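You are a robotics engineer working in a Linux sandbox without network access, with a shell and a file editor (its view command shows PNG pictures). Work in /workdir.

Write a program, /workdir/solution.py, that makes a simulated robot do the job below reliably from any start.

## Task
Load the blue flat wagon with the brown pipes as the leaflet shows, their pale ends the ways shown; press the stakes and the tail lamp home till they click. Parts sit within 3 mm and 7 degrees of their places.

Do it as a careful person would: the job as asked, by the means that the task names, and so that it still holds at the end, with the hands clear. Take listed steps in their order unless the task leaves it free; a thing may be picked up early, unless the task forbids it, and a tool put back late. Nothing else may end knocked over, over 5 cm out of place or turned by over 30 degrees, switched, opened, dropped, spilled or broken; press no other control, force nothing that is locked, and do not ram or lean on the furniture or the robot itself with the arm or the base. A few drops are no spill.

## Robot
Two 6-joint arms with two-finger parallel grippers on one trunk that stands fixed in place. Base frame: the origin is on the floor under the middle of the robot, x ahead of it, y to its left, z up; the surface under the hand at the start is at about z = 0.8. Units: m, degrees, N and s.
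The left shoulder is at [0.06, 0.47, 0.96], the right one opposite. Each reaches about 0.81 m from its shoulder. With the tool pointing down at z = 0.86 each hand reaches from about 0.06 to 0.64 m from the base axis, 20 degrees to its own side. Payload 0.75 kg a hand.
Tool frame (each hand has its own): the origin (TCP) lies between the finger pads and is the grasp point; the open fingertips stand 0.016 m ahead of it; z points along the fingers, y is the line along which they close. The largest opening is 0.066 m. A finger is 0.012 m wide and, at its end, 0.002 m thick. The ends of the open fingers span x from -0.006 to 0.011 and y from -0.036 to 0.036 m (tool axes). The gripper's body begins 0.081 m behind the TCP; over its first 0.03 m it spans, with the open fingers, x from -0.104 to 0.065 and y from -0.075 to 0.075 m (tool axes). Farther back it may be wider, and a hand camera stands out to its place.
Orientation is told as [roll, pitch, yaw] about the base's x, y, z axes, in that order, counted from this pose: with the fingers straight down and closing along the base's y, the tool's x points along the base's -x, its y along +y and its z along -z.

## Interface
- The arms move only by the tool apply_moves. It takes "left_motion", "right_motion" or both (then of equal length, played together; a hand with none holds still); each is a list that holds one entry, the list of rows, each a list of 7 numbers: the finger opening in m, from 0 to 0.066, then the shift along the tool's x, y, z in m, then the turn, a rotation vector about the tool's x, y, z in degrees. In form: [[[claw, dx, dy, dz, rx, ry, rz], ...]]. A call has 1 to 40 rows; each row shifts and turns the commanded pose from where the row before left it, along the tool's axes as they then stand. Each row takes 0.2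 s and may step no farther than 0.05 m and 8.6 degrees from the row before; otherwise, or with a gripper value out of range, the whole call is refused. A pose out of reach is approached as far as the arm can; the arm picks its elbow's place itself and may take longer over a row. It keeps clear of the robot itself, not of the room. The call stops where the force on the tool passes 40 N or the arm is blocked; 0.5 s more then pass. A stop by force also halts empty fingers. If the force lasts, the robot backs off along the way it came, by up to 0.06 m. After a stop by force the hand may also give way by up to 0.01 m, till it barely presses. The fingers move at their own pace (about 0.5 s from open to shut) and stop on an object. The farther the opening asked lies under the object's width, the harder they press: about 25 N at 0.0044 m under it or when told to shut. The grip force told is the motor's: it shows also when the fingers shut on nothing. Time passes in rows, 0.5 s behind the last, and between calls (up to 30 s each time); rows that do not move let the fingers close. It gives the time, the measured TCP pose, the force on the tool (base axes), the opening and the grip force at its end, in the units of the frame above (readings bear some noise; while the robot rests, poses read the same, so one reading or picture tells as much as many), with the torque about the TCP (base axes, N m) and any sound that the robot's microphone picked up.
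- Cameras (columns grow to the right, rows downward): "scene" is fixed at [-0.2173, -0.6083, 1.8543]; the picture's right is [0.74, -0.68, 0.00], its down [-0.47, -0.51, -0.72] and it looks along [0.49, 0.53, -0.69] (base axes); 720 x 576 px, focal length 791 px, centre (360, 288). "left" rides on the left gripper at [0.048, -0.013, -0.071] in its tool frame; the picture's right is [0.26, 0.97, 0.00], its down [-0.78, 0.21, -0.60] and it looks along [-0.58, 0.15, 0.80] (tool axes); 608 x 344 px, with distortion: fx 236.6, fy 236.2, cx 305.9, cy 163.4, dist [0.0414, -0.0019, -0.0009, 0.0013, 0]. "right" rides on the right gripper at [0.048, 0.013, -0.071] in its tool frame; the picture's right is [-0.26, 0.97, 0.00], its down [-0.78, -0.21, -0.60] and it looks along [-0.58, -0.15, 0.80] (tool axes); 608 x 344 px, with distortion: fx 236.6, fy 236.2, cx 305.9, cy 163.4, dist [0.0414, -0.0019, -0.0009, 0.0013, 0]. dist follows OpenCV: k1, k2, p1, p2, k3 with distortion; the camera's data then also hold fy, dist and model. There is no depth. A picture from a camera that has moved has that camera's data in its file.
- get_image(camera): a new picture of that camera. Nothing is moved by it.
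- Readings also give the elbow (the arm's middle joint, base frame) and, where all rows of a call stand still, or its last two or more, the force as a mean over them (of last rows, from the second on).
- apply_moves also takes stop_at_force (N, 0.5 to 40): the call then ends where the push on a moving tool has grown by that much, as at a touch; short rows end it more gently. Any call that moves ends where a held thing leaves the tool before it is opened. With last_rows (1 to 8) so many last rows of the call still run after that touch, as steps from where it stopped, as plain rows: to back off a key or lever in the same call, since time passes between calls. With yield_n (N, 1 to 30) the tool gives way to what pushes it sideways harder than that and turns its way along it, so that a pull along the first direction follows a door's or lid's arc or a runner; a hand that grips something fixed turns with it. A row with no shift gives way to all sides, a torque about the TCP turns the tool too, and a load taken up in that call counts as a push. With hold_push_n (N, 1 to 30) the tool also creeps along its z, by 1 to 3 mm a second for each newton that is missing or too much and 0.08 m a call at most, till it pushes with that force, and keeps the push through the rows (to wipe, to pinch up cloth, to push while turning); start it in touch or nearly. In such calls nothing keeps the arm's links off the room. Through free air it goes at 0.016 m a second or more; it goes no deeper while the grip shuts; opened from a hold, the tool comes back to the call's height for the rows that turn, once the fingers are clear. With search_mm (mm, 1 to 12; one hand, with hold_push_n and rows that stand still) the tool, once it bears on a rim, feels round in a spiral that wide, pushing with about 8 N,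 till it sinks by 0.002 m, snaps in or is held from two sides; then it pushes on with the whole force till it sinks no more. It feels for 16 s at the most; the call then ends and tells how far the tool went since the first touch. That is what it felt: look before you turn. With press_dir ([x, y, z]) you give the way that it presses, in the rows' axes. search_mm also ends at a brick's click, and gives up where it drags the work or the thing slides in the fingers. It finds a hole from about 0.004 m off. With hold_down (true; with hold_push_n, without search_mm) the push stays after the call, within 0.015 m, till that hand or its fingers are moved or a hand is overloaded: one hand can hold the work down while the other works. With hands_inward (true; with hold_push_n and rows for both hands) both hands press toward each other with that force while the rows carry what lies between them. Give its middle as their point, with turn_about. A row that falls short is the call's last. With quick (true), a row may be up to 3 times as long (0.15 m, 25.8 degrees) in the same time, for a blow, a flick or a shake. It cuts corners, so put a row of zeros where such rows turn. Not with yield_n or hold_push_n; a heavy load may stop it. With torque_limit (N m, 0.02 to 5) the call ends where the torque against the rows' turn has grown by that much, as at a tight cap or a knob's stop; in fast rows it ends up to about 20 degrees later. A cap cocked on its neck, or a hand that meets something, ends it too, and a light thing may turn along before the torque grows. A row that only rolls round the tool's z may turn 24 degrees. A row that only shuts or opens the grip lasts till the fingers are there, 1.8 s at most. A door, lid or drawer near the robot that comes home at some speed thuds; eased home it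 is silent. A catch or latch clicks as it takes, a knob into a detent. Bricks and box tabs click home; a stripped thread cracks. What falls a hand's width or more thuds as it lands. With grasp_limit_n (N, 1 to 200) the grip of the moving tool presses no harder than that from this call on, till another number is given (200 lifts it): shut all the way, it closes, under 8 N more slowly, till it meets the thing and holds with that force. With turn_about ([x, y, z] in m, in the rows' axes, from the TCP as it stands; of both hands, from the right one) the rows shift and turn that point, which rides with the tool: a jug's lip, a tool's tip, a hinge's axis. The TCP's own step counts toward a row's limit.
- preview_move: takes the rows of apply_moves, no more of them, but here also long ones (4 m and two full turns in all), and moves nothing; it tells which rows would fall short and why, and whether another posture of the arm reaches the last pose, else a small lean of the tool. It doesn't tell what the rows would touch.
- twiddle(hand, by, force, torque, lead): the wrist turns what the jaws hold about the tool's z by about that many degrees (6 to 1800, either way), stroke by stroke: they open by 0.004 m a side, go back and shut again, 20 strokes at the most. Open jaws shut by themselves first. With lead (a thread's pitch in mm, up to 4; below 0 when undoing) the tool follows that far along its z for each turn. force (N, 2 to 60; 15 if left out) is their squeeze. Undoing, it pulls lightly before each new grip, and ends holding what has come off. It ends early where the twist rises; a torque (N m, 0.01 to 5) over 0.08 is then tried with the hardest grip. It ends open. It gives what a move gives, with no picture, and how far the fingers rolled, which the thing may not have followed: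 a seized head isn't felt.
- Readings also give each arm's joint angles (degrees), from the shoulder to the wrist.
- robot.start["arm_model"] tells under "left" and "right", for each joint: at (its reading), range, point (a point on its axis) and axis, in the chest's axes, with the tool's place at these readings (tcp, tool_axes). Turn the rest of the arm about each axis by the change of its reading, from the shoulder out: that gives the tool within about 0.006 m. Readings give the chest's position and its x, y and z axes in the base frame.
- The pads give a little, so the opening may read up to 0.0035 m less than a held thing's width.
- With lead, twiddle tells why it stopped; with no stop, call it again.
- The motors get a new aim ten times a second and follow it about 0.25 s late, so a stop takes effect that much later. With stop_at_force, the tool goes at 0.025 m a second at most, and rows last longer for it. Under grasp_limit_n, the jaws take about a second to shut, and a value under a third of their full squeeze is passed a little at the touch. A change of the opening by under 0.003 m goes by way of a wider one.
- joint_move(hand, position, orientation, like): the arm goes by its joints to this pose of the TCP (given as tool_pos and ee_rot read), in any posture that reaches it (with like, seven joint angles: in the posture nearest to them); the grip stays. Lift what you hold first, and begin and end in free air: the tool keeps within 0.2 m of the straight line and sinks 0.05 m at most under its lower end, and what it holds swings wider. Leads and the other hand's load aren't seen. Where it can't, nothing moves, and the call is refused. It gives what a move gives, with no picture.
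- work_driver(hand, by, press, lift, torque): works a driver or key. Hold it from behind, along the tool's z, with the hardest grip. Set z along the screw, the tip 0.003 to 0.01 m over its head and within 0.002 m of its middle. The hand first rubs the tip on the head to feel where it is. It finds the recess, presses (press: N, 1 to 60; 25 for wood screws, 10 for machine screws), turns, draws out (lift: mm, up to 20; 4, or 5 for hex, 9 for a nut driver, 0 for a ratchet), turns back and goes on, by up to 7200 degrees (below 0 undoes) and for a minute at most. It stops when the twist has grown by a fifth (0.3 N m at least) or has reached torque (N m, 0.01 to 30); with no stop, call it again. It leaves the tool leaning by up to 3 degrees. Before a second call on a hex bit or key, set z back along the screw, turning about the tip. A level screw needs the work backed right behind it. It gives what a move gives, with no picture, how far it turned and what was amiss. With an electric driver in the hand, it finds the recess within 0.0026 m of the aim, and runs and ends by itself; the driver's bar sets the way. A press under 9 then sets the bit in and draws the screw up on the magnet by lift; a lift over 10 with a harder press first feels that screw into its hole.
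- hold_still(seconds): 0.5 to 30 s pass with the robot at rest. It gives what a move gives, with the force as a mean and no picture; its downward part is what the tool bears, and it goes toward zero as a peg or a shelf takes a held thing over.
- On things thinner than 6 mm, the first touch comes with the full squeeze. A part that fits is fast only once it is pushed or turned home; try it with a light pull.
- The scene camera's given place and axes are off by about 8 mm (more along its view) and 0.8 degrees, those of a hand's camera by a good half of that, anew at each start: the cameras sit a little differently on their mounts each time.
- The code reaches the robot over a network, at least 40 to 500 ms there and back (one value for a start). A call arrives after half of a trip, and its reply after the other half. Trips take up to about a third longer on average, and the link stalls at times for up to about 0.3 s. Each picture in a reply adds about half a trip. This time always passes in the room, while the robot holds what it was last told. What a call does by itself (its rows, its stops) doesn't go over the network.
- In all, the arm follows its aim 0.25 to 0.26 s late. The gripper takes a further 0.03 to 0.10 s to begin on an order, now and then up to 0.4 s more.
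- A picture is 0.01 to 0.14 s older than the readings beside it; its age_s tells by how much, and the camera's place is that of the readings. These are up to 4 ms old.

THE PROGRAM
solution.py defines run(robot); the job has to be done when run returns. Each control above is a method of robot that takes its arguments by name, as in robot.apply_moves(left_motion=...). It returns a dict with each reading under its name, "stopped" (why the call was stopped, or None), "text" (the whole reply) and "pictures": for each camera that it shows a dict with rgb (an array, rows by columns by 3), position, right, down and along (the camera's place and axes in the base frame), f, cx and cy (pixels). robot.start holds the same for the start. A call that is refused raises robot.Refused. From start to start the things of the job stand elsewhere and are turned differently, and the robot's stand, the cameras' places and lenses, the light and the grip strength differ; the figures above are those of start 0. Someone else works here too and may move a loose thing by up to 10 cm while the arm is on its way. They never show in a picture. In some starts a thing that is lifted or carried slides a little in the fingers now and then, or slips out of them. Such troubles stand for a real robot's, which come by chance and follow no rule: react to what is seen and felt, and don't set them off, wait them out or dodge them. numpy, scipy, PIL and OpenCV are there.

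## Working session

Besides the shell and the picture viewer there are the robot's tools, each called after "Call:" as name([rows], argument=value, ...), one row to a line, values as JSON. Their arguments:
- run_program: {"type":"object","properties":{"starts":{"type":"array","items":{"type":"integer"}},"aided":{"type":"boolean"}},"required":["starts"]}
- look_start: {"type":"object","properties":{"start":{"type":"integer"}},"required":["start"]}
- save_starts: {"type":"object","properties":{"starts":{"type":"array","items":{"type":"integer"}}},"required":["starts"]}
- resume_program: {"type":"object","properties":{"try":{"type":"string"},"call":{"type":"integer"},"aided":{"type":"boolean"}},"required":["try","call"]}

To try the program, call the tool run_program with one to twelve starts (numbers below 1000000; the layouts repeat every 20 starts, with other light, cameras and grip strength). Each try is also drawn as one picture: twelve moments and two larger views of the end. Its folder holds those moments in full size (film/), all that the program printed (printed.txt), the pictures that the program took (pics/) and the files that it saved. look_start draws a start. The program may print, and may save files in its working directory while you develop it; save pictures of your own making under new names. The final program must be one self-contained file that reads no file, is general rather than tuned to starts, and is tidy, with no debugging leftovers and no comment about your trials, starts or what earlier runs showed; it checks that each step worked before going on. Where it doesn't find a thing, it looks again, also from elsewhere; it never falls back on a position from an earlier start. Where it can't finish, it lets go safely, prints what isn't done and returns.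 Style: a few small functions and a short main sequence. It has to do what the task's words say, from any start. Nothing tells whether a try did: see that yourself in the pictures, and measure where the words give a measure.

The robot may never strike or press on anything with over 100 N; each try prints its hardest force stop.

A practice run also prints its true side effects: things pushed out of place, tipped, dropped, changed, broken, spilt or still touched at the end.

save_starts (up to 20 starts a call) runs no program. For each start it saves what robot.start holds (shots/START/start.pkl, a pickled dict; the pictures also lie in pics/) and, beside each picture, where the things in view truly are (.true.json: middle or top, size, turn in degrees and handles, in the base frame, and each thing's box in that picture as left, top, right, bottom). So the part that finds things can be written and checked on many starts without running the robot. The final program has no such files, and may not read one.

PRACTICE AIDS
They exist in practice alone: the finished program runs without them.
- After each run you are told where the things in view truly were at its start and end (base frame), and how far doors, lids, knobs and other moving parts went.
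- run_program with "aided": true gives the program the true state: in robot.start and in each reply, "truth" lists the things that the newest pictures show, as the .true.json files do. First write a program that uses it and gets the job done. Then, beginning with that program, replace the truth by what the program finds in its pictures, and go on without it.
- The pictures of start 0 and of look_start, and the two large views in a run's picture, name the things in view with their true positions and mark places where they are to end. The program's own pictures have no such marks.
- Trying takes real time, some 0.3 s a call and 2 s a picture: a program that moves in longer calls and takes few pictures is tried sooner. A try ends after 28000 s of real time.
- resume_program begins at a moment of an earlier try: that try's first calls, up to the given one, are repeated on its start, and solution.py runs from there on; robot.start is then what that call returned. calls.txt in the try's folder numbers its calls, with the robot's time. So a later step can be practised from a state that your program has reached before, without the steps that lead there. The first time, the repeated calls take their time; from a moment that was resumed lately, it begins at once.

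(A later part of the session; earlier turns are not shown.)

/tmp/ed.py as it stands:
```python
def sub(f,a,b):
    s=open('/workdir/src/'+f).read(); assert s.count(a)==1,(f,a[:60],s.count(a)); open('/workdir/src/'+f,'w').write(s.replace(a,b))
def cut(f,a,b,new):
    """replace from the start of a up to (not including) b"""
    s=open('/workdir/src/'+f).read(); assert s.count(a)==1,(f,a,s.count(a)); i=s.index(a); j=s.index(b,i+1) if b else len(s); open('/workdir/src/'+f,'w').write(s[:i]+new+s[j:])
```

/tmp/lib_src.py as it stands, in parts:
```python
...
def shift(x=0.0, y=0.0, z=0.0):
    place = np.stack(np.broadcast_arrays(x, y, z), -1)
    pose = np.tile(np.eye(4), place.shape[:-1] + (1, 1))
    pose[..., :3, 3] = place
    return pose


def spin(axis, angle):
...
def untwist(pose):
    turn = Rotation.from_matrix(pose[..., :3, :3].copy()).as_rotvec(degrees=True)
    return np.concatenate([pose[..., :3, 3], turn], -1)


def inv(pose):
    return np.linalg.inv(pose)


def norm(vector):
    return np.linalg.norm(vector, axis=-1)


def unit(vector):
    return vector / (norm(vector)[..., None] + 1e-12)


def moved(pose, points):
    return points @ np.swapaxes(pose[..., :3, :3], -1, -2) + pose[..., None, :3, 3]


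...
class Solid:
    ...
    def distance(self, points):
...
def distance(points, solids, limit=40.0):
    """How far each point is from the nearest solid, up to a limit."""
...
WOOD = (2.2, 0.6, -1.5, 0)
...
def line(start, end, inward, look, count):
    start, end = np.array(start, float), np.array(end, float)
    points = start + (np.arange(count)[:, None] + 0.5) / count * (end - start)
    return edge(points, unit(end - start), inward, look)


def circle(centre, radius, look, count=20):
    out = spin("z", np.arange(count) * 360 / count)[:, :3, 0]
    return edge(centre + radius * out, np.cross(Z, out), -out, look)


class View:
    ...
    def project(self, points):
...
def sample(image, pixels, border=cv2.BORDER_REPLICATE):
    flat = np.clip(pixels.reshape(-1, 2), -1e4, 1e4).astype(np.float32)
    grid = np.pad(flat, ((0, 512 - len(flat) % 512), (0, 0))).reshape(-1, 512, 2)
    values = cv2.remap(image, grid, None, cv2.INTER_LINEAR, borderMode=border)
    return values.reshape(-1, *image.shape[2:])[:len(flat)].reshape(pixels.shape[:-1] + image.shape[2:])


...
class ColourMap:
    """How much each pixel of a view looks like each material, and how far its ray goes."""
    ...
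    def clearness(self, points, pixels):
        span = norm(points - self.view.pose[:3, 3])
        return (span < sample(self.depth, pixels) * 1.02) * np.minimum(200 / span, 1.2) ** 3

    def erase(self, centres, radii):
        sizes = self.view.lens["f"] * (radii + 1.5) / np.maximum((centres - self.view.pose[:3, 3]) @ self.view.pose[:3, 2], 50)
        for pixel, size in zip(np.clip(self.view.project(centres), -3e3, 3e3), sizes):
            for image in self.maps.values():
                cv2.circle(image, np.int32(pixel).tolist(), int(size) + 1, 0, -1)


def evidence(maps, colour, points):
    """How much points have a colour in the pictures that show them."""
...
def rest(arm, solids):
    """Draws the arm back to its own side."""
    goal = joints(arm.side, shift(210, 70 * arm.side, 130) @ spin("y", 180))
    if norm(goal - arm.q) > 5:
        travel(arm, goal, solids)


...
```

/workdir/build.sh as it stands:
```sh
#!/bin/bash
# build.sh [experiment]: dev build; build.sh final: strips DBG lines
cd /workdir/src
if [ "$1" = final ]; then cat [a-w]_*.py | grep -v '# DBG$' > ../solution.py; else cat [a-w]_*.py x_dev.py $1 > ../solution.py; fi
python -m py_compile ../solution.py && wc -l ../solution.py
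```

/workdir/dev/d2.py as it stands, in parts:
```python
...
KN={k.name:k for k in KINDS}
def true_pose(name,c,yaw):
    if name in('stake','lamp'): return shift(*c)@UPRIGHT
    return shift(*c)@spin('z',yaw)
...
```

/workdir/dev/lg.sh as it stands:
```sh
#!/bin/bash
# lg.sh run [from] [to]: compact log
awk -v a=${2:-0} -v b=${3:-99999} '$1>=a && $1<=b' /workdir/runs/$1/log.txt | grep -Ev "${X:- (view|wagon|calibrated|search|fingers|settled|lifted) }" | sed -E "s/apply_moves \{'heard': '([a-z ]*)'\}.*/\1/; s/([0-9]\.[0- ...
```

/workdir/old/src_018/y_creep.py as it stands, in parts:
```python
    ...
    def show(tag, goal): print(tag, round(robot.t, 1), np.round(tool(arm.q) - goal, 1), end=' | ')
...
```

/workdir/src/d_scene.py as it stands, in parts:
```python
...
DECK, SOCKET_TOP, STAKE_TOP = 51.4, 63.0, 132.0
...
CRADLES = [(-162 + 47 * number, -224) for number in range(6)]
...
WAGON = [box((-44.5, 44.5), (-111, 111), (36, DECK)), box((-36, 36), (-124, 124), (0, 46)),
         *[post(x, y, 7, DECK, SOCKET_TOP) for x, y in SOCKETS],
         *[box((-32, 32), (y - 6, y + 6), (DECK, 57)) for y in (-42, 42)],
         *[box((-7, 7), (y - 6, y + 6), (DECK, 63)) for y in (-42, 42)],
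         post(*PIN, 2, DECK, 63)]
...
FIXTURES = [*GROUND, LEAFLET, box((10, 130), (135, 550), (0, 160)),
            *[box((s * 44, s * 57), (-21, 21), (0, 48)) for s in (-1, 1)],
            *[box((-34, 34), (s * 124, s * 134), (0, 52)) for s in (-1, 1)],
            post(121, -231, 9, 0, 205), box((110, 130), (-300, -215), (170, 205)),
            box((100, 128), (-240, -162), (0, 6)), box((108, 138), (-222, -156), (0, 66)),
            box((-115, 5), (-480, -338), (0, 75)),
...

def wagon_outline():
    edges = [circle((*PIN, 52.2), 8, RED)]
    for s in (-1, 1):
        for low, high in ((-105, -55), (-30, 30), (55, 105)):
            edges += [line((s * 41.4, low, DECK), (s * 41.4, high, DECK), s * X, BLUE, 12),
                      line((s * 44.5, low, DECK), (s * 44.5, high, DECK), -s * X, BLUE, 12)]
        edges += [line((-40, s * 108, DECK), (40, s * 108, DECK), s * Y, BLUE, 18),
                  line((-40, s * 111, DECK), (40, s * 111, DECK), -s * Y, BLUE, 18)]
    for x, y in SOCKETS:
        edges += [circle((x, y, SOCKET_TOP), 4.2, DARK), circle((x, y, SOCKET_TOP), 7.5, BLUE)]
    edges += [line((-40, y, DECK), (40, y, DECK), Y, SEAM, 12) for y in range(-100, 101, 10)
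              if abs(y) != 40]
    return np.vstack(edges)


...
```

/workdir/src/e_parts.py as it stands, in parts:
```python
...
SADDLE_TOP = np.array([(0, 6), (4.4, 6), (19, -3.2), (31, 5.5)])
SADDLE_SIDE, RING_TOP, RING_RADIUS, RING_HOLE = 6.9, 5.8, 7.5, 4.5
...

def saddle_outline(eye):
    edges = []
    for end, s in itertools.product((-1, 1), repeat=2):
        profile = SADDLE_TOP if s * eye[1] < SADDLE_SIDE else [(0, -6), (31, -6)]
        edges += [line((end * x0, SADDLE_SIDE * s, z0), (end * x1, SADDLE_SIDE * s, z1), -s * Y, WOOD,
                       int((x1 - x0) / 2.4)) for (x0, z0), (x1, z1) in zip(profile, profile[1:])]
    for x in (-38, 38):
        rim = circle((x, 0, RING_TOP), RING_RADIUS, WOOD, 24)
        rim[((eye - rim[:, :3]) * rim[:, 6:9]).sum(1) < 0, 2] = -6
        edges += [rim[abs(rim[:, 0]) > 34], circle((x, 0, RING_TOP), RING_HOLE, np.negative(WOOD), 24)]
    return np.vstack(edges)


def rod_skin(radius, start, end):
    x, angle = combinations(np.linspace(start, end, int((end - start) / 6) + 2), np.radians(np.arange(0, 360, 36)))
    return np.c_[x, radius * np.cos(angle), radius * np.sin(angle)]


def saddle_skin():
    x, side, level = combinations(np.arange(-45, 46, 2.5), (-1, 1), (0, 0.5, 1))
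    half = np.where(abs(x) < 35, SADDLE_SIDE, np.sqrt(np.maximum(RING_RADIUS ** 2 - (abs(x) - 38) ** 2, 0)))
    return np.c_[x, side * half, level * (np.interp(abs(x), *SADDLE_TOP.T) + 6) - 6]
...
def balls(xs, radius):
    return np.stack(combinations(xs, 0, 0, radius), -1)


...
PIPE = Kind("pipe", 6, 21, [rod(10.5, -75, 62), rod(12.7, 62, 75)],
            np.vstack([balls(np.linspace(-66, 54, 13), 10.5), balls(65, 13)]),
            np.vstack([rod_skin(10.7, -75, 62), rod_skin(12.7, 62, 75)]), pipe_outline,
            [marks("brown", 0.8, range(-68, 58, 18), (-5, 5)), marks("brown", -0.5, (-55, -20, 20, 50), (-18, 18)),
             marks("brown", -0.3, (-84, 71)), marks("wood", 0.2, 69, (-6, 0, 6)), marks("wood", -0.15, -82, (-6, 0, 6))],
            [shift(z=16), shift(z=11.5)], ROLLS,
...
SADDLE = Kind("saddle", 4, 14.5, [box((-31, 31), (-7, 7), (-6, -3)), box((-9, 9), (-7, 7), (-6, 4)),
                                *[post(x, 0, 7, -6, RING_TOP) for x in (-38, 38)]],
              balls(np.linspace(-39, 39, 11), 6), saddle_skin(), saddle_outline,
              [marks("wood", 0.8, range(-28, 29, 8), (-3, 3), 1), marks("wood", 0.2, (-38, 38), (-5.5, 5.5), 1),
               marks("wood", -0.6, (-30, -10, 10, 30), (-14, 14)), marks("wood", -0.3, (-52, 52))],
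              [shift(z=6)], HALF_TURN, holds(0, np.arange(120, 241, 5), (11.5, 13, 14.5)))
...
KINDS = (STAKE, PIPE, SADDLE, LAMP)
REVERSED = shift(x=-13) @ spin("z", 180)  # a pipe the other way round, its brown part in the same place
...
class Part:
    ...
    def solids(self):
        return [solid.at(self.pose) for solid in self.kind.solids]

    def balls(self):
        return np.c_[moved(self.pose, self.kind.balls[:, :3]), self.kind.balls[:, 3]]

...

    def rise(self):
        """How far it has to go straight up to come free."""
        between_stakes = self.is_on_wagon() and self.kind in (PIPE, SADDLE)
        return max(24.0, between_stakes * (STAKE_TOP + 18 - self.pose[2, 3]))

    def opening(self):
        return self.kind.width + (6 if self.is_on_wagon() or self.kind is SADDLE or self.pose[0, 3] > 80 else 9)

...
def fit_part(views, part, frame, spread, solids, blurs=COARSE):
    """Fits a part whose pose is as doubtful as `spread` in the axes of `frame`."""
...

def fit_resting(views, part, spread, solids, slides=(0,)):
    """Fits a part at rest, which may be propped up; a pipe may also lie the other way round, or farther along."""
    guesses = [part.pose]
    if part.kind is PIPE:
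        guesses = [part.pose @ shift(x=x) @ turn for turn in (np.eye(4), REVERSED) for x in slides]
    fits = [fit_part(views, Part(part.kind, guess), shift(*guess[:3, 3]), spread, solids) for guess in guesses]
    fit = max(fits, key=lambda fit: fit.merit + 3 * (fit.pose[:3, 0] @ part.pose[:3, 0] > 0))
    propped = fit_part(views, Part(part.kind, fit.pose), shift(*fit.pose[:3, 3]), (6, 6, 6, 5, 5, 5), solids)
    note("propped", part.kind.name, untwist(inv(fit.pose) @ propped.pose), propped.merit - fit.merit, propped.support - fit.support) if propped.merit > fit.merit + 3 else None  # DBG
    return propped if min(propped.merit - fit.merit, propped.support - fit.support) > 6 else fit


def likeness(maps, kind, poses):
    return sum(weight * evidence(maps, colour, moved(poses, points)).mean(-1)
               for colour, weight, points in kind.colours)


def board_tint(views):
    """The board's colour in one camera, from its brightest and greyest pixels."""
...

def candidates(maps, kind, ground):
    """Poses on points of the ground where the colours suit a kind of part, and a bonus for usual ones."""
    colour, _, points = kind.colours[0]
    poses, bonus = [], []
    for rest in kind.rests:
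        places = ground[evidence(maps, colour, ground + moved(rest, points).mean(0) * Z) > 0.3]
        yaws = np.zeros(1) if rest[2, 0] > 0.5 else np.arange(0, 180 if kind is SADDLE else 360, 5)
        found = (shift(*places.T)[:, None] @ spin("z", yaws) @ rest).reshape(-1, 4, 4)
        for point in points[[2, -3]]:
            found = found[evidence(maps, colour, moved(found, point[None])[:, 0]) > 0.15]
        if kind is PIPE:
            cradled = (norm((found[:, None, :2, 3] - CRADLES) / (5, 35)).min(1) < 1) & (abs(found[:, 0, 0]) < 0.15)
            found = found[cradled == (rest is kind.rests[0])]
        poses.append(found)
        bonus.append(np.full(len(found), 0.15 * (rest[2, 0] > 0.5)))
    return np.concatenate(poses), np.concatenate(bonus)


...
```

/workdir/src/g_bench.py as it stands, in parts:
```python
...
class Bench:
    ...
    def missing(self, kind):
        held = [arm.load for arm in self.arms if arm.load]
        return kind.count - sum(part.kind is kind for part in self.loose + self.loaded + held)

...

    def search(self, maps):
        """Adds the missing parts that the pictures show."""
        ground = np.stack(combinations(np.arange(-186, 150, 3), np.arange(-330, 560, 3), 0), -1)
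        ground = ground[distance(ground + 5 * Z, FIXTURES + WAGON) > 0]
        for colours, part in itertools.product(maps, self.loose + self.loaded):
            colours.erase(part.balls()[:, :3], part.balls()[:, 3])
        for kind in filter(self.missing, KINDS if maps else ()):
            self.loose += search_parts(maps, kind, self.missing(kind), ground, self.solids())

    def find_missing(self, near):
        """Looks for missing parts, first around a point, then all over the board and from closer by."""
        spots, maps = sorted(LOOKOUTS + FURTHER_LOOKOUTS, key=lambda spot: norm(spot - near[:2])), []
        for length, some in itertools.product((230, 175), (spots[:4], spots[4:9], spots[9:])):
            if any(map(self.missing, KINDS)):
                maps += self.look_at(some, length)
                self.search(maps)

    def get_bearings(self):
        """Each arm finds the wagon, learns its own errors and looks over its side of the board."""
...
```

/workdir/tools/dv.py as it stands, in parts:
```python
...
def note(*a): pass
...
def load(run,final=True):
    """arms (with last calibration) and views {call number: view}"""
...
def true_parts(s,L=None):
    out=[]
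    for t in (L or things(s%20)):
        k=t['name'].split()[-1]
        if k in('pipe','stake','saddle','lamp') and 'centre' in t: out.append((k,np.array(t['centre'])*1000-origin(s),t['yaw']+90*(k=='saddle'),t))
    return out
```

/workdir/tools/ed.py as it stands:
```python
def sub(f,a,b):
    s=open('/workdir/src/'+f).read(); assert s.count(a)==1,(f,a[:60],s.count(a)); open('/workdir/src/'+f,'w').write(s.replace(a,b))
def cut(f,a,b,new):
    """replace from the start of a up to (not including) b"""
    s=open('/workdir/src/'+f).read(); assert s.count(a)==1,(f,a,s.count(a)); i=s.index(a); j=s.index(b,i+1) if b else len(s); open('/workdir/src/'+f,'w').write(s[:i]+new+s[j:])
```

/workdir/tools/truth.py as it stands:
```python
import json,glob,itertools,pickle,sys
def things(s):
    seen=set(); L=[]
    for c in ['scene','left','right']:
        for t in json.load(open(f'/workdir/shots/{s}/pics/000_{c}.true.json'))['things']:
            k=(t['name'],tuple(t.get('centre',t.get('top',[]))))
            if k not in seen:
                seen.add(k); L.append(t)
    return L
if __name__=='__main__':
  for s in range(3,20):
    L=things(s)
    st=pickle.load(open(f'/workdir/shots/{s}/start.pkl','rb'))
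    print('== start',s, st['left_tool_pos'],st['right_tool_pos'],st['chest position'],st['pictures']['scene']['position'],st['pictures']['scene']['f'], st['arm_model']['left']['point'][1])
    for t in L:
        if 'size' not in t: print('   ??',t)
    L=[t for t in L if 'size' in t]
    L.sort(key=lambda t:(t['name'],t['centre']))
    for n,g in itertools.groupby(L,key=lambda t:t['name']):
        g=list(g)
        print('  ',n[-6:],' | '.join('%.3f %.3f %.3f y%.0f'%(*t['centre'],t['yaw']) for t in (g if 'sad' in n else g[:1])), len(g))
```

```bash
cd /workdir && grep -l "slipped out" runs/*/log.txt | head -30; for r in 026_start80 026_start90; do grep -n "SETBACK" runs/$r/log.txt | head -12 | cut -c1-140; done; cat dev/tt.py; sed -n 1,60p dev/d2.py
```

```text
109:90 234 SETBACK the left arm was stopped (stopped in row 10 (left hand): the held thing left the tool; the commanded pose is now the meas
146:144 388 SETBACK no saddle can be brought to its place
263:285 684 SETBACK the fingers did not get the pipe
275:309 744 SETBACK the fingers did not get the pipe
343:400 956 SETBACK the right arm was stopped (stopped in row 13 (right hand): the held thing left the tool; the commanded pose is now the m
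359:426 1016 SETBACK the right arm was stopped (stopped in row 19 (right hand): the held thing left the tool; the commanded pose is now the 
385:477 1136 SETBACK the fingers did not get the pipe
474:588 1432 SETBACK the fingers did not get the pipe
301:331 785 SETBACK the right arm was stopped (stopped in row 1 (right hand): the held thing left the tool; the commanded pose is now the me
455:500 1218 SETBACK the saddle does not go in
547:580 1411 SETBACK the saddle does not go in
557:602 1457 SETBACK the fingers did not get the saddle
571:627 1511 SETBACK the fingers did not get the saddle
581:648 1563 SETBACK the fingers did not get the saddle
628:700 1698 SETBACK the fingers did not get the saddle
751:803 1954 SETBACK the saddle does not go in
761:815 1982 SETBACK the saddle is not where it was
890:922 2261 SETBACK the saddle does not go in
1003:1016 2486 SETBACK the saddle does not go in
# true poses per view: only the parts that changed
import sys; sys.path.insert(0,'/workdir/tools'); sys.path.insert(0,'/workdir/dev')
from d2 import *
run=sys.argv[1].replace('s','_start'); s=int(run.split('start')[1]); A,V,N=load(run); kind=sys.argv[2]; seen=[]
for n in sorted(V):
    L=[(np.round(c).astype(int).tolist(),round(y),round(t.get('tilt',0))) for k,c,y,t in true_parts(s,V[n].truth) if k==kind]
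    new=[l for l in L if not any(np.abs(np.subtract(l[0],o[0])).max()<=1 and abs(l[1]-o[1])<=1 and abs(l[2]-o[2])<=1 for o in seen[-60:])]
    seen+=new
    if new and int(sys.argv[3])<=n<=int(sys.argv[4]): print(n,' '.join(str(l).replace(',','') for l in new),end=' | ')
print()
import sys; sys.path.insert(0,'/workdir/tools')
from dv import *
KN={k.name:k for k in KINDS}
def true_pose(name,c,yaw):
    if name in('stake','lamp'): return shift(*c)@UPRIGHT
    return shift(*c)@spin('z',yaw)
def crop(v,pose,k,half,zoom,over=True):
    u=v.project(pose[:3,3]); im=cv2.resize(v.rgb[:,:,::-1],None,fx=zoom,fy=zoom,interpolation=cv2.INTER_CUBIC)
    if over:
        e=k.outline((inv(pose)@v.pose)[:3,3]); P=moved(pose,e[:,:3]); P=P[v.sees(P,[s.at(pose) for s in k.solids])]
        dots(v,P,im,zoom,r=0)
    im=cv2.copyMakeBorder(im,*[half*zoom]*4,0); x,y=(u*zoom).astype(int)
    return im[y:y+2*half*zoom,x:x+2*half*zoom]
if __name__=='__main__':
    A,V,N=load('008_start0')
    mont([label(cv2.resize(V[n].rgb[:,:,::-1],None,fx=1,fy=1),n) for n in (25,27,29,31,33,37,123,125,127)],'/tmp/a.png',3)
```

```bash
cd /workdir && grep -c "held thing left" runs/*/log.txt | grep -v ":0" | tr '\n' ' '; echo; python dev/tt.py 026s80 pipe 380 700; python dev/tt.py 026s80 saddle 80 150;  python dev/tt.py 026s90 pipe 320 400; X=" (view|wagon|local|calibrated|inhand|lower|slide|found|before) " W=130 dev/lg.sh 026_start80 392 480; ls runs | tail -30 | tr '\n' ' '
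```

```text
runs/018_start52/log.txt:2 runs/019_start61/log.txt:2 runs/019_start66/log.txt:2 runs/019_start68/log.txt:2 runs/019_start69/log.txt:2 runs/026_start80/log.txt:6 runs/026_start90/log.txt:2 
385 ([-18 -1 68] -90 7) | 403 ([-44 -241 15] -90 6) ([-21 -226 16] -90 12) | 428 ([-34 -218 37] -22 22) | 479 ([-41 -226 37] -7 3) ([73 -225 16] -90 15) | 533 ([-162 -223 16] 90 8) | 548 ([22 -3 151] 90 18) | 550 ([20 -6 113] 90 14) | 558 ([19 -1 67] -90 35) ([-18 -1 67] -90 10) ([19 -2 94] 90 12) | 578 ([-44 -242 15] -90 2) ([-165 -224 18] -93 33) ([-87 -272 27] -32 158) | 591 ([-163 -224 16] -91 32) ([-83 -270 27] -30 167) | 609 ([-18 1 151] 89 14) | 611 ([-20 -1 113] 90 14) | 619 ([-19 -1 94] 90 12) | 641 ([-83 -271 27] -30 165) | 
93 ([55 101 8] 90 2) | 120 ([-157 19 6] 69 0) | 
334 ([-68 -226 16] -90 12) | 353 ([21 -5 147] 88 46) | 355 ([21 -2 110] 88 46) | 365 ([19 -2 94] 90 46) | 378 ([-19 -1 149] 90 36) | 380 ([20 -1 93] 88 44) ([-10 -3 122] 90 37) | 392 ([-19 1 68] -89 12) ([21 -2 93] 87 41) ([-1 2 103] 87 37) | 
394 gripped 21.2 [-.5 .01 -1.18] [-2.1 -2.1 1.8]
395 lifted 21.2 [0 -.6 -3.1]
396 reply apply_moves {'stopped': 'stopped in row 13 (right hand): the held thing left the tool; the commanded pose is now the mea
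400 SETBACK the right arm was stopped (stopped in row 13 (right hand): the held thing left the tool; the commanded pose is now the
410 ways [129.6 129.63 129.69 100.88 100.75 100.15]
410 plan pipe right 7.98 False [0 0 0] [25.76 -225.21 16.89] [-162 -224 16] [-0 1 -0]
412 spot 0 280
415 ways [57.89 40.2]
420 gripped 21.2 [.53 -.72 .39] [-.6 -1.4 3.6]
421 lifted 21.2 [-.6 0 -2.3]
422 reply apply_moves {'stopped': 'stopped in row 19 (right hand): the held thing left the tool; the commanded pose is now the mea
426 SETBACK the right arm was stopped (stopped in row 19 (right hand): the held thing left the tool; the commanded pose is now the
434 ways [43.49 37.24 54.72 43.23 30.76 40.52]
463 plan pipe right 9.47 False [12 0 0] [72.52 -225.41 17.89] [-162 -224 16] [-0 1 -0]
465 spot 0 280
468 ways [55.59 39.75]
474 blocked 4.57 [1.1 -1 6.1]
477 SETBACK the fingers did not get the pipe
019_start60 019_start61 019_start66 019_start67 019_start68 019_start69 019_start70 019_start72 019_start73 019_start74 019_start79 020_start61 021_start69 022_start74 023_start61 024_start74 025_start74 026_start80 026_start81 026_start82 026_start86 026_start87 026_start88 026_start89 026_start90 026_start92 026_start93 026_start94 026_start99 027_start81 
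```

```bash
cd /workdir && for r in 018_start52 019_start61 019_start66 019_start68 019_start69 026_start80 026_start90; do echo == $r; grep -B9 "SETBACK.*held thing left" runs/$r/log.txt | grep -E " (plan|gripped|lifted|SETBACK|lower) " | cut -c1-110 | sed 's/0\.00/0/g' | tail -5; done
```

```text
== 018_start52
83 274 SETBACK the place is out of reach
94 307 plan stake left 11.01 True [33.00 0 0] [-142.85 139.69 40.52] [-38.00 -42.00 92.00] [-0 1.00 0
100 330 SETBACK the left arm was stopped (stopped in row 15 (left hand): the held thing left the tool; the com
== 019_start61
56 139 plan saddle left 17.27 False [38.86 -3.56 7.40] [86.35 -43.95 6.08] [-100 -22.00 6.00] [-0.81 -0.55 
67 188 gripped 14.20 [0.59 -0.25 0.78] [-5.10 5.40 -0.10]
68 190 lifted 14.00 [0.40 -0.90 -2.20]
73 199 SETBACK the left arm was stopped (stopped in row 15 (left hand): the held thing left the tool; the comm
== 019_start66
168 526 gripped 13.30 [-0.30 -4.88 4.89] [7.00 -6.60 0.70]
173 533 SETBACK the left arm was stopped (stopped in row 4 (left hand): the held thing left the tool; the comm
== 019_start68
56 151 plan saddle left 12.21 False [-35.04 -0.01 8.56] [85.98 -3.33 5.69] [-114.00 -64.00 6.00] [0.32 -0.95 0
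67 193 gripped 13.70 [5.26 8.05 2.29] [-5.90 4.50 0.40]
68 195 lifted 13.30 [-0.60 0.40 -2.00]
76 218 SETBACK the left arm was stopped (stopped in row 5 (left hand): the held thing left the tool; the comma
== 019_start69
57 148 plan saddle right 9.86 False [-39.81 1.79 7.92] [-55.93 -81.73 5.85] [-114.00 62.00 6.00] [0.31 0.94 -0
66 195 gripped 14.00 [-1.60 1.67 1.73] [-3.90 -4.40 3.00]
67 197 lifted 13.20 [-1.50 0.10 -3.60]
72 205 SETBACK the right arm was stopped (stopped in row 13 (right hand): the held thing left the tool; the co
== 026_start80
400 956 SETBACK the right arm was stopped (stopped in row 13 (right hand): the held thing left the tool; the c
410 981 plan pipe right 7.98 False [0 0 0] [25.76 -225.21 16.89] [-162.00 -224.00 16.00] [-0 1.00 
420 1005 gripped 21.20 [0.53 -0.72 0.39] [-0.60 -1.40 3.60]
421 1006 lifted 21.20 [-0.60 0 -2.30]
426 1016 SETBACK the right arm was stopped (stopped in row 19 (right hand): the held thing left the tool; the 
== 026_start90
314 752 plan pipe right 4.42 True [-66.00 0 -0] [-68.62 -224.95 16.47] [19.00 0 94.20] [0 1.00 0.0
325 776 gripped 21.10 [1.02 -0.10 0.40] [-0.60 -2.10 -0.10]
326 778 lifted 0 [0 -0.10 -2.70]
331 785 SETBACK the right arm was stopped (stopped in row 1 (right hand): the held thing left the tool; the co
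```

```bash
cd /workdir && python dev/tt.py 019s61 saddle 60 120; python dev/tt.py 019s68 saddle 60 120; python dev/tt.py 019s69 saddle 60 120; python dev/tt.py 018s52 stake 95 140; python - <<'E'
import sys; sys.path.insert(0,'/workdir/tools'); sys.path.insert(0,'/workdir/dev')
from d2 import *
A,V,N=load('019_start61')
n=[n for n in sorted(V) if n>73][1]
print([t for t in V[n].truth if 'saddle' in str(t.get('name'))][:2])
E
grep -n "def true_parts" -A16 tools/dv.py
```

```text
75 ([16 -79 62] -88 34) | 
80 ([-94 -159 7] -48 90) | 106 ([-101 -39 6] -37 0) ([-94 -159 7] -42 90) | 
75 ([-67 -68 9] -42 90) ([-131 -65 6] -1 0) | 
102 ([-138 181 40] -91 7) ([-139 214 4] -97 90) | 131 ([81 -92 82] 131 58) | 133 ([55 -83 63] -83 1) | 135 ([52 -79 56] -83 3) | 138 ([50 -78 56] -82 5) | 
[{'name': 'wooden saddle', 'centre': [0.403, 0.135, 0.82], 'size': [0.014, 0.09, 0.012], 'yaw': -76.0, 'tilt': 0, 'foot_top_z': [0.814, 0.826]}, {'name': 'wooden saddle', 'centre': [0.331, 0.097, 0.82], 'size': [0.014, 0.09, 0.012], 'yaw': 176.0, 'tilt': 0, 'foot_top_z': [0.814, 0.826]}]
53:def true_parts(s,L=None):
54-    out=[]
55-    for t in (L or things(s%20)):
56-        k=t['name'].split()[-1]
57-        if k in('pipe','stake','saddle','lamp') and 'centre' in t: out.append((k,np.array(t['centre'])*1000-origin(s),t['yaw']+90*(k=='saddle'),t))
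58-    return out
```

```bash
cd /workdir && cp -r src old/src_027 && python - <<'E'
import sys; sys.path.insert(0,'/workdir/tools')
from ed import *
f='src/e_parts.py'
cut(f,'def saddle_outline(eye):','def rod_skin(','''def saddle_outline(eye):
    edges, is_above = [], eye[2] > 0
    for end, s in itertools.product((-1, 1), repeat=2):
        is_top = (s * eye[1] < SADDLE_SIDE) == is_above
        profile = SADDLE_TOP if is_top else [(0, -6), (31, -6)]
        inward = unit(np.array([0, -s * abs(eye[2]), (1 - 2 * is_top) * abs(eye[1])]))
        edges += [line((end * x0, SADDLE_SIDE * s, z0), (end * x1, SADDLE_SIDE * s, z1), inward, WOOD,
                       int((x1 - x0) / 2.4)) for (x0, z0), (x1, z1) in zip(profile, profile[1:])]
    for end in (-1, 1):
        rim = circle((38 * end, 0, 0), RING_RADIUS, WOOD, 24)
        is_top = (((eye - rim[:, :3]) * rim[:, 6:9]).sum(1) > 0) == is_above
        rim[:, 2], rim[:, 8] = np.where(is_top, RING_TOP, -6), 0.3 - 0.6 * is_top
        edges.append(rim[abs(rim[:, 0]) > 34])
        if abs(eye[1]) < 2 * abs(eye[2]):
            edges.append(circle((38 * end, 0, RING_TOP if is_above else -6), RING_HOLE, np.negative(WOOD), 24))
        else:
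            edges.append(line((45.5 * end, 0, -6), (45.5 * end, 0, RING_TOP), -end * X, WOOD, 6))
    return np.vstack(edges)


''')
sub(f,'''    def rise(self):''','''    def roll(self):
        """How far a saddle is rolled over from upright."""
        return np.degrees(np.arctan2(abs(self.pose[2, 1]), self.pose[2, 2])) * (self.kind is SADDLE)

    def width(self):
        return 12 if 45 < self.roll() < 135 else self.kind.width

    def rise(self):''')
sub(f,'''        return self.kind.width + (6 if''','''        return self.width() + (6 if''')
cut(f,'def fit_resting(','def likeness(','''def fit_resting(views, part, spread, solids, slides=(0,), may_have_fallen=False):
    """Fits a part at rest, which may be propped up, a pipe reversed or farther along, a saddle rolled over."""
    guesses = [(part.pose, 0)]
    if part.kind is PIPE:
        guesses = [(part.pose @ shift(x=x) @ turn, doubt) for turn, doubt in ((np.eye(4), 0), (REVERSED, 3)) for x in slides]
    if part.kind is SADDLE and may_have_fallen:
        guesses += [(shift(z=rise) @ part.pose @ spin("x", roll), 6) for roll, rise in ((90, 1.5), (-90, 1.5), (180, 0))]
    fits = [(fit_part(views, Part(part.kind, guess), shift(*guess[:3, 3]), spread, solids), doubt) for guess, doubt in guesses]
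    note("rolls", [fit.merit for fit, _ in fits], [fit.share for fit, _ in fits]) if part.kind is SADDLE and may_have_fallen else None  # DBG
    fit = max(fits, key=lambda pair: pair[0].merit - pair[1])[0]
    freedom = (6, 6, 6, 10, 10, 10) if may_have_fallen else (6, 6, 6, 5, 5, 5)
    propped = fit_part(views, Part(part.kind, fit.pose), shift(*fit.pose[:3, 3]), freedom, solids)
    note("propped", part.kind.name, untwist(inv(fit.pose) @ propped.pose), propped.merit - fit.merit, propped.support - fit.support) if propped.merit > fit.merit + 3 else None  # DBG
    return propped if min(propped.merit - fit.merit, propped.support - fit.support) > 6 else fit


''')
cut(f,'def candidates(',None,'''def resting_points(solids, radius):
    """Where balls let down over each point of the ground's grid come to rest."""
    points = GRID.reshape(-1, 3) + 180 * Z
    falling = np.arange(len(points))
    while len(falling):
        gaps = distance(points[falling], solids) - radius
        falling = falling[gaps > 0.5]
        points[falling, 2] -= np.maximum(gaps[gaps > 0.5], 1.2)
    return points


def piled(maps, kind, solids):
    """Poses in which a part would lie on top of other things, wherever its colour shows."""
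    along, radius = kind.balls[:, 0], kind.balls[0, 3]
    points = resting_points([solid for solid in solids if solid.extent[:2].max() > 6], radius)
    shows = np.max([evidence(maps, kind.colours[0][0], points + rise * Z) for rise in (0, 12, 24, 36)], 0)
    places = points[(shows > 0.3) & (points[:, 2] < STAKE_TOP + 15)] * (1, 1, 0)
    poses = (shift(*places.T)[:, None] @ spin("z", np.arange(0, 180, 5))).reshape(-1, 4, 4)
    cells = (moved(poses, kind.balls[:, :3]) - GRID[0, 0])[..., :2] / GRID_STEP
    under = sample(np.float32(points[:, 2].reshape(GRID.shape[:2])), cells)
    back, front = np.nonzero(np.outer(along < 0, along > 0))
    slopes = (under[:, front] - under[:, back]) / (along[front] - along[back])
    heights = under[:, back] - slopes * along[back]
    height, slope = (values[np.arange(len(poses)), heights.argmax(1)] for values in (heights, slopes))
    poses = shift(z=height) @ poses @ spin("y", -np.degrees(np.arctan(slope)))
    return poses[(height > radius + 3) & (abs(slope) < 1.2)]


def on_ground(maps, kind, rest):
    """Poses in which a part rests on the board or in a cradle, wherever its colour shows."""
    colour, _, points = kind.colours[0]
    places = OPEN_GROUND[evidence(maps, colour, OPEN_GROUND + moved(rest, points).mean(0) * Z) > 0.3]
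    yaws = np.zeros(1) if rest[2, 0] > 0.5 else np.arange(0, 360 if kind is PIPE else 180, 5)
    poses = (shift(*places.T)[:, None] @ spin("z", yaws) @ rest).reshape(-1, 4, 4)
    cradled = (norm((poses[:, None, :2, 3] - CRADLES) / (5, 35)).min(1) < 1) & (abs(poses[:, 0, 0]) < 0.15)
    return poses[cradled == (rest is kind.rests[0])] if kind is PIPE else poses


def candidates(maps, kind, solids, may_have_fallen):
    """Poses where the colours suit a kind of part, and a bonus for usual ones."""
    colour, _, points = kind.colours[0]
    groups = [(on_ground(maps, kind, rest), 0.15 * (rest[2, 0] > 0.5)) for rest in kind.rests]
    if may_have_fallen:
        groups.append((piled(maps, kind, solids), -0.04))
    poses, bonus = np.concatenate([poses for poses, _ in groups]), np.concatenate([np.full(len(a), b) for a, b in groups])
    for point in points[[2, -3]]:
        shows = evidence(maps, colour, moved(poses, point[None])[:, 0]) > 0.15
        poses, bonus = poses[shows], bonus[shows]
    return poses, bonus


def search_parts(maps, kind, count, solids, may_have_fallen):
    """Up to `count` parts of a kind that the pictures show."""
    (poses, bonus), parts = candidates(maps, kind, solids, may_have_fallen), []
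    for _ in range(count + 4):
        scores = likeness(maps, kind, poses) + bonus
        poses, bonus, scores = (values[scores > 0.4] for values in (poses, bonus, scores))
        if len(parts) == count or not len(poses):
            break
        part = Part(kind, poses[scores.argmax()])
        centres = part.balls()[:, :3]
        best = sorted(maps, key=lambda colours: -colours.clearness(centres, colours.view.project(centres)).sum())
        spread = (4, 4, 3, 3, 3, 5) if bonus[scores.argmax()] < 0 else (4, 4, 1, 0.5, 0.5, 5)
        fit = fit_resting([colours.view for colours in best[:3]], part, spread,
                          solids + [solid for other in parts for solid in other.solids()], (0, -5, 5), may_have_fallen)
        note("found", kind.name, fit.pose[:3, 3], fit.pose[:3, 0], Part(kind, fit.pose).roll(), scores.max(), fit.share, fit.seen)  # DBG
        if fit.share > max(0.3, 1 - scores.max()) and fit.seen > 0.25:
            part.pose = fit.pose
            parts.append(part)
            for colours in maps:
                colours.erase(part.balls()[:, :3], part.balls()[:, 3])
        apart = distance(poses[:, :3, 3], part.solids()) > 5
        poses, bonus = poses[apart], bonus[apart]
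    return parts
''')
f='src/d_scene.py'
sub(f,'''

def wagon_outline():''','''GRID_STEP = 3.0
GRID = np.stack(np.meshgrid(np.arange(-186, 150, GRID_STEP), np.arange(-330, 560, GRID_STEP), 0), -1)[:, :, 0]
OPEN_GROUND = GRID[distance(GRID + 5 * Z, FIXTURES + WAGON) > 0]


def wagon_outline():''')
f='src/g_bench.py'
cut(f,'    def search(self, maps):','    def find_missing(','''    def search(self, maps, may_have_fallen):
        """Adds the missing parts that the pictures show."""
        for colours, part in itertools.product(maps, self.loose + self.loaded):
            colours.erase(part.balls()[:, :3], part.balls()[:, 3])
        for kind in filter(self.missing, KINDS if maps else ()):
            self.loose += search_parts(maps, kind, self.missing(kind), self.solids(), may_have_fallen)

''')
sub(f,'def find_missing(self, near):','def find_missing(self, near, may_have_fallen=True):')
sub(f,'''                self.search(maps)

    def get''','''                self.search(maps, may_have_fallen)

    def get''')
sub(f,'''        self.search(maps)
        self.find_missing(np.array((-130, 400)))''','''        self.search(maps, False)
        self.find_missing(np.array((-130, 400)), False)''')
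E
./build.sh; sed -n 1,52p tools/dv.py | cut -c1-170
```

```text
1744 ../solution.py
import sys,pickle,glob,os,time
sys.path.insert(0,'/workdir/tools')
from mont import mont
src=''.join(open(f).read() for f in sorted(glob.glob('/workdir/src/[a-w]_*.py')))
def note(*a): pass
exec(compile(src,'/tmp/lib_src.py','exec')); open('/tmp/lib_src.py','w').write(src)
np.set_printoptions(suppress=True,linewidth=200,precision=2)
Wm={0:(.492,.096),1:(.492,.096),4:(.492,.096),6:(.492,.096),7:(.492,.096),12:(.492,.096),18:(.492,.096),2:(.542,.146),15:(.542,.146),3:(.442,.096),5:(.442,.096),9:(.442,.
def origin(s): return np.r_[Wm[s%20],.814]*1000
def notes(run):
    out=[]; f=open(f'/workdir/runs/{run}/notes.pkl','rb')
    while True:
        try: out.append(pickle.load(f))
        except EOFError: return out
class Stub:
    def __init__(s,n): s.start=pickle.load(open(f'/workdir/shots/{n%20}/start.pkl','rb'))
def mkview(d):
    v=View(d,d['q'],d['width']); v.pose=d['pose']; v.n=d['n']; v.truth=d['truth']; return v
def load(run,final=True):
    """arms (with last calibration) and views {call number: view}"""
    s=int(run.split('start')[1]); A={h:Arm(Stub(s),h) for h in('left','right')}; V={}; N=notes(run)
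    for r in N:
        if r[0]=='calibrated': A[r[1]].errors=r[2]
        if r[0]=='mount': A[r[1]].mount=r[2]
        if r[0]=='view':
            v=mkview(r[2]); v.arm=r[1]; V[v.n]=v; v.pose0=v.pose
    for v in V.values():
        A[v.arm].locate(v)
        if not final: v.pose=v.pose0
    return A,V,N
def dots(v,pts,im=None,k=2,col=(0,255,0),r=1):
    if im is None: im=cv2.resize(v.rgb[:,:,::-1],None,fx=k,fy=k,interpolation=cv2.INTER_CUBIC)
    for u in v.project(np.reshape(pts,(-1,3))):
        if abs(u).max()<3000: cv2.circle(im,tuple(((u+.5)*k-.5).round().astype(int).tolist()),r,col,-1)
    return im
def wire(v,solids,im=None,k=2,col=(0,255,0)):
    if im is None: im=cv2.resize(v.rgb[:,:,::-1],None,fx=k,fy=k,interpolation=cv2.INTER_CUBIC)
    for s in solids:
        L=[]; t=np.linspace(-1,1,24)
        if s.is_round:
            for z in(-1,1): L.append(np.c_[np.cos(t*np.pi),np.sin(t*np.pi),t*0+z])
            for a,b in((1,0),(0,1),(-1,0),(0,-1)): L.append(np.c_[t*0+a,t*0+b,t])
        else:
            for i in range(3):
                for a in(-1,1):
                    for b in(-1,1): L.append(np.roll(np.c_[t,t*0+a,t*0+b],i,1))
        for l in L:
            P=moved(s.pose,l*s.half); c=(P-v.pose[:3,3])@v.pose[:3,:3]; P=P[(c[:,2]>10)&(norm(c[:,:2])<2*c[:,2])]
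            if len(P)>1: cv2.polylines(im,[((v.project(P)+.5)*k-.5).round().astype(np.int32)],False,col,1)
    return im
def label(im,t): cv2.putText(im,str(t),(5,20),0,0.6,(0,255,255),2); return im
from truth import thingsTraceback (most recent call last):
  File "<stdin>", line 4, in <module>
  File "/workdir/tools/ed.py", line 5, in cut
    s=open('/workdir/src/'+f).read(); assert s.count(a)==1,(f,a,s.count(a)); i=s.index(a); j=s.index(b,i+1) if b else len(s); open('/workdir/src/'+f,'w').write(s[:i]+new+s[j:])
      ~~~~^^^^^^^^^^^^^^^^^^^
FileNotFoundError: [Errno 2] No such file or directory: '/workdir/src/src/e_parts.py'
```

```bash
cd /workdir && ls -t /tmp/bash_jobs.$UID/ | head -3; d=$(ls -td /tmp/bash_jobs.$UID/* | sed -n 2p); ls $d; grep -rl "def resting_points" /tmp/bash_jobs.$UID 2>/dev/null | head
```

```text
db3843faf64a
__pycache__
build.sh
dev
old
pics
runs
shots
solution.py
src
start0
tools
```

```bash
cd /workdir && python - <<'E'
import sys; sys.path.insert(0,'/workdir/tools')
from ed import *
f='e_parts.py'
cut(f,'def saddle_outline(eye):','def rod_skin(','''def saddle_outline(eye):
    edges, is_above = [], eye[2] > 0
    for end, s in itertools.product((-1, 1), repeat=2):
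        is_top = (s * eye[1] < SADDLE_SIDE) == is_above
        profile = SADDLE_TOP if is_top else [(0, -6), (31, -6)]
        inward = unit(np.array([0, -s * abs(eye[2]), (1 - 2 * is_top) * abs(eye[1])]))
        edges += [line((end * x0, SADDLE_SIDE * s, z0), (end * x1, SADDLE_SIDE * s, z1), inward, WOOD,
                       int((x1 - x0) / 2.4)) for (x0, z0), (x1, z1) in zip(profile, profile[1:])]
    for end in (-1, 1):
        rim = circle((38 * end, 0, 0), RING_RADIUS, WOOD, 24)
        is_top = (((eye - rim[:, :3]) * rim[:, 6:9]).sum(1) > 0) == is_above
        rim[:, 2], rim[:, 8] = np.where(is_top, RING_TOP, -6), 0.3 - 0.6 * is_top
        edges.append(rim[abs(rim[:, 0]) > 34])
        if abs(eye[1]) < 2 * abs(eye[2]):
            edges.append(circle((38 * end, 0, RING_TOP if is_above else -6), RING_HOLE, np.negative(WOOD), 24))
        else:
            edges.append(line((45.5 * end, 0, -6), (45.5 * end, 0, RING_TOP), -end * X, WOOD, 6))
    return np.vstack(edges)


''')
sub(f,'''    def rise(self):''','''    def roll(self):
        """How far a saddle is rolled over from upright."""
        return np.degrees(np.arctan2(abs(self.pose[2, 1]), self.pose[2, 2])) * (self.kind is SADDLE)

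    def width(self):
        return 12 if 45 < self.roll() < 135 else self.kind.width

    def rise(self):''')
sub(f,'''        return self.kind.width + (6 if''','''        return self.width() + (6 if''')
cut(f,'def fit_resting(','def likeness(','''def fit_resting(views, part, spread, solids, slides=(0,), may_have_fallen=False):
    """Fits a part at rest, which may be propped up, a pipe reversed or farther along, a saddle rolled over."""
    guesses = [(part.pose, 0)]
    if part.kind is PIPE:
        guesses = [(part.pose @ shift(x=x) @ turn, doubt) for turn, doubt in ((np.eye(4), 0), (REVERSED, 3)) for x in slides]
    if part.kind is SADDLE and may_have_fallen:
        guesses += [(shift(z=rise) @ part.pose @ spin("x", roll), 6) for roll, rise in ((90, 1.5), (-90, 1.5), (180, 0))]
    fits = [(fit_part(views, Part(part.kind, guess), shift(*guess[:3, 3]), spread, solids), doubt) for guess, doubt in guesses]
    note("rolls", [fit.merit for fit, _ in fits], [fit.share for fit, _ in fits]) if part.kind is SADDLE and may_have_fallen else None  # DBG
    fit = max(fits, key=lambda pair: pair[0].merit - pair[1])[0]
    freedom = (6, 6, 6, 10, 10, 10) if may_have_fallen else (6, 6, 6, 5, 5, 5)
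    propped = fit_part(views, Part(part.kind, fit.pose), shift(*fit.pose[:3, 3]), freedom, solids)
    note("propped", part.kind.name, untwist(inv(fit.pose) @ propped.pose), propped.merit - fit.merit, propped.support - fit.support) if propped.merit > fit.merit + 3 else None  # DBG
    return propped if min(propped.merit - fit.merit, propped.support - fit.support) > 6 else fit


''')
cut(f,'def candidates(',None,'''def resting_points(solids, radius):
    """Where balls let down over each point of the grid come to rest."""
    points = GRID.reshape(-1, 3) + 180 * Z
    falling = np.arange(len(points))
    while len(falling):
        gaps = distance(points[falling], solids) - radius
        falling = falling[gaps > 0.5]
        points[falling, 2] -= np.maximum(gaps[gaps > 0.5], 1.2)
    return points


def piled(maps, kind, solids):
    """Poses in which a part would lie on top of other things, wherever its colour shows."""
    along, radius = kind.balls[:, 0], kind.balls[0, 3]
    points = resting_points([solid for solid in solids if solid.extent[:2].max() > 6], radius)
    shows = np.max([evidence(maps, kind.colours[0][0], points + rise * Z) for rise in (0, 12, 24, 36)], 0)
    places = points[(shows > 0.3) & (points[:, 2] < STAKE_TOP + 15)] * (1, 1, 0)
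    poses = (shift(*places.T)[:, None] @ spin("z", np.arange(0, 180, 5))).reshape(-1, 4, 4)
    cells = (moved(poses, kind.balls[:, :3]) - GRID[0, 0])[..., :2] / GRID_STEP
    under = sample(np.float32(points[:, 2].reshape(GRID.shape[:2])), cells)
    back, front = np.nonzero(np.outer(along < 0, along > 0))
    slopes = (under[:, front] - under[:, back]) / (along[front] - along[back])
    heights = under[:, back] - slopes * along[back]
    height, slope = (values[np.arange(len(poses)), heights.argmax(1)] for values in (heights, slopes))
    poses = shift(z=height) @ poses @ spin("y", -np.degrees(np.arctan(slope)))
    return poses[(height > radius + 3) & (abs(slope) < 1.2)]


def on_ground(maps, kind, rest):
    """Poses in which a part rests on the board or in a cradle, wherever its colour shows."""
    colour, _, points = kind.colours[0]
    places = OPEN_GROUND[evidence(maps, colour, OPEN_GROUND + moved(rest, points).mean(0) * Z) > 0.3]
    yaws = np.zeros(1) if rest[2, 0] > 0.5 else np.arange(0, 360 if kind is PIPE else 180, 5)
    poses = (shift(*places.T)[:, None] @ spin("z", yaws) @ rest).reshape(-1, 4, 4)
    cradled = (norm((poses[:, None, :2, 3] - CRADLES) / (5, 35)).min(1) < 1) & (abs(poses[:, 0, 0]) < 0.15)
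    return poses[cradled == (rest is kind.rests[0])] if kind is PIPE else poses


def candidates(maps, kind, solids, may_have_fallen):
    """Poses where the colours suit a kind of part, and a bonus for usual ones."""
    colour, _, points = kind.colours[0]
    groups = [(on_ground(maps, kind, rest), 0.15 * (rest[2, 0] > 0.5)) for rest in kind.rests]
    if may_have_fallen:
        groups.append((piled(maps, kind, solids), -0.04))
    poses, bonus = np.concatenate([poses for poses, _ in groups]), np.concatenate([np.full(len(a), b) for a, b in groups])
    for point in points[[2, -3]]:
        shows = evidence(maps, colour, moved(poses, point[None])[:, 0]) > 0.15
        poses, bonus = poses[shows], bonus[shows]
    return poses, bonus


def search_parts(maps, kind, count, solids, may_have_fallen):
    """Up to `count` parts of a kind that the pictures show."""
    (poses, bonus), parts = candidates(maps, kind, solids, may_have_fallen), []
    for _ in range(count + 4):
        scores = likeness(maps, kind, poses) + bonus
        poses, bonus, scores = (values[scores > 0.4] for values in (poses, bonus, scores))
        if len(parts) == count or not len(poses):
            break
        part = Part(kind, poses[scores.argmax()])
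        centres = part.balls()[:, :3]
        best = sorted(maps, key=lambda colours: -colours.clearness(centres, colours.view.project(centres)).sum())
        spread = (4, 4, 3, 3, 3, 5) if bonus[scores.argmax()] < 0 else (4, 4, 1, 0.5, 0.5, 5)
        fit = fit_resting([colours.view for colours in best[:3]], part, spread,
                          solids + [solid for other in parts for solid in other.solids()], (0, -5, 5), may_have_fallen)
        note("found", kind.name, fit.pose[:3, 3], fit.pose[:3, 0], Part(kind, fit.pose).roll(), scores.max(), fit.share, fit.seen)  # DBG
        if fit.share > max(0.3, 1 - scores.max()) and fit.seen > 0.25:
            part.pose = fit.pose
            parts.append(part)
            for colours in maps:
                colours.erase(part.balls()[:, :3], part.balls()[:, 3])
        apart = distance(poses[:, :3, 3], part.solids()) > 5
        poses, bonus = poses[apart], bonus[apart]
    return parts
''')
f='d_scene.py'
sub(f,'''

def wagon_outline():''','''GRID_STEP = 3.0
GRID = np.stack(np.meshgrid(np.arange(-186, 150, GRID_STEP), np.arange(-330, 560, GRID_STEP), 0), -1)[:, :, 0]
OPEN_GROUND = GRID[distance(GRID + 5 * Z, FIXTURES + WAGON) > 0]


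def wagon_outline():''')
f='g_bench.py'
cut(f,'    def search(self, maps):','    def find_missing(','''    def search(self, maps, may_have_fallen):
        """Adds the missing parts that the pictures show."""
        for colours, part in itertools.product(maps, self.loose + self.loaded):
            colours.erase(part.balls()[:, :3], part.balls()[:, 3])
        for kind in filter(self.missing, KINDS if maps else ()):
            self.loose += search_parts(maps, kind, self.missing(kind), self.solids(), may_have_fallen)

''')
sub(f,'def find_missing(self, near):','def find_missing(self, near, may_have_fallen=True):')
sub(f,'''                self.search(maps)

    def get''','''                self.search(maps, may_have_fallen)

    def get''')
sub(f,'''        self.search(maps)
        self.find_missing(np.array((-130, 400)))''','''        self.search(maps, False)
        self.find_missing(np.array((-130, 400)), False)''')
E
cat > dev/s1.py <<'E'
# search for one fallen part in recorded views: s1.py run kind from to
import sys; sys.path.insert(0,'/workdir/tools'); sys.path.insert(0,'/workdir/dev')
import dv
from d2 import *
run=sys.argv[1].replace('s','_start'); s=int(run.split('start')[1]); A,V,N=load(run); kind=KN[sys.argv[2]]; lo,hi=int(sys.argv[3]),int(sys.argv[4]); near=np.array(eval(sys.argv[5]))
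def nt(*a): print('   ',*[np.round(x,2) if not isinstance(x,str) else x for x in a])
dv.note=nt
views=[V[n] for n in sorted(V) if lo<=n<=hi]
T={}
for v in views:
    for k,c,y,t in true_parts(s,v.truth): T[(k,*np.round(c/8))]=(k,c,y,t)
T=list(T.values()); tgt=min((t for t in T if t[0]==kind.name),key=lambda t:norm(t[1]-near))
print('true',tgt[1],tgt[2],tgt[3].get('tilt'),len(views),'views')
known=[Part(KN[k],true_pose(k,c,y)) for k,c,y,t in T if norm(c-tgt[1])>9]
solids=FIXTURES+WAGON+[x for p in known for x in p.solids()]
tint={h:board_tint([v for n,v in V.items() if v.arm==h and n<60]) for h in A}
maps=[ColourMap(v,tint[v.arm],solids) for v in views]
for c in maps:
    for p in known: c.erase(p.balls()[:,:3],p.balls()[:,3])
t=time.time(); P=search_parts(maps,kind,1,solids,True); print('time',round(time.time()-t,1),[(p.pose[:3,3].round(),round(np.degrees(np.arctan2(p.pose[1,0],p.pose[0,0]))),round(np.degrees(np.arcsin(p.pose[2,0]))),round(p.roll())) for p in P])
E
./build.sh; python dev/s1.py 026s80 pipe 427 435 "(-34,-218,37)"; python dev/s1.py 026s80 pipe 478 487 "(-41,-226,37)"; python dev/s1.py 019s68 saddle 77 88 "(-94,-159,7)"; python dev/s1.py 019s69 saddle 73 84 "(-67,-68,9)"; python dev/s1.py 019s61 saddle 74 86 "(16,-79,62)"
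```

```text
1796 ../solution.py
true [ -34. -218.   37.] -22.0 22 4 views
    found pipe [ -35.12 -218.09   37.5 ] [ 0.93 -0.37  0.06] 0.0 0.51 0.6 0.88
time 0.7 [(array([ -35., -218.,   37.]), -22, 3, 0)]
true [ -41. -226.   37.] -7.0 3 4 views
    propped pipe [ 7.24 -4.91 20.47  5.07 -5.    6.17] 47.79 54.09
    found pipe [-104.61 -217.75   32.36] [ 0.99 -0.13  0.09] 0.0 0.62 0.29 0.96
    found pipe [ -94.56 -218.79   32.3 ] [-0.98  0.13 -0.12] 0.0 0.46 0.31 1.0
time 1.1 []
true [ -94. -159.    7.] -48.0 90 4 views
    rolls [-14.67  37.14  11.85 -14.16] [0.2  0.62 0.4  0.2 ]
    found saddle [ -91.22 -157.51   12.7 ] [-0.29  0.95 -0.12] 89.22 0.74 0.62 0.51
time 0.7 [(array([ -91., -158.,   13.]), 107, -7, 89)]
true [-67. -68.   9.] -42.0 90 4 views
    rolls [-26.86   3.18  56.44 -18.79] [0.22 0.31 0.56 0.24]
    propped saddle [-0.05 -1.41 -0.03  0.27 -0.04 -2.48] 5.13 4.23
    found saddle [-67.47 -66.14  10.03] [0.67 0.74 0.01] 89.89 0.82 0.56 0.95
time 0.7 [(array([-67., -66.,  10.]), 48, 0, 90)]
true [ 16. -79.  62.] -88.0 34 5 views
    rolls [-10.79  -7.47 -16.56 -10.97] [0.22 0.24 0.15 0.22]
    found saddle [ 15.65 -66.85  63.13] [0.03 0.99 0.11] 3.68 0.49 0.22 0.38
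    rolls [-10.07  -2.67 -11.25  -5.56] [0.23 0.27 0.16 0.26]
    propped saddle [  1.81  -1.57   0.44 -15.62  -0.46  -0.07] 4.46 7.46
    found saddle [ 17.   -79.82  62.09] [-0.02  1.    0.02] 83.08 0.43 0.27 0.45
    rolls [-31.25 -33.16 -25.75 -21.39] [0.1  0.12 0.15 0.17]
    found saddle [-174.44   27.27    8.03] [-0.16  0.97 -0.16] 179.76 0.4 0.17 0.86
time 1.0 []
```

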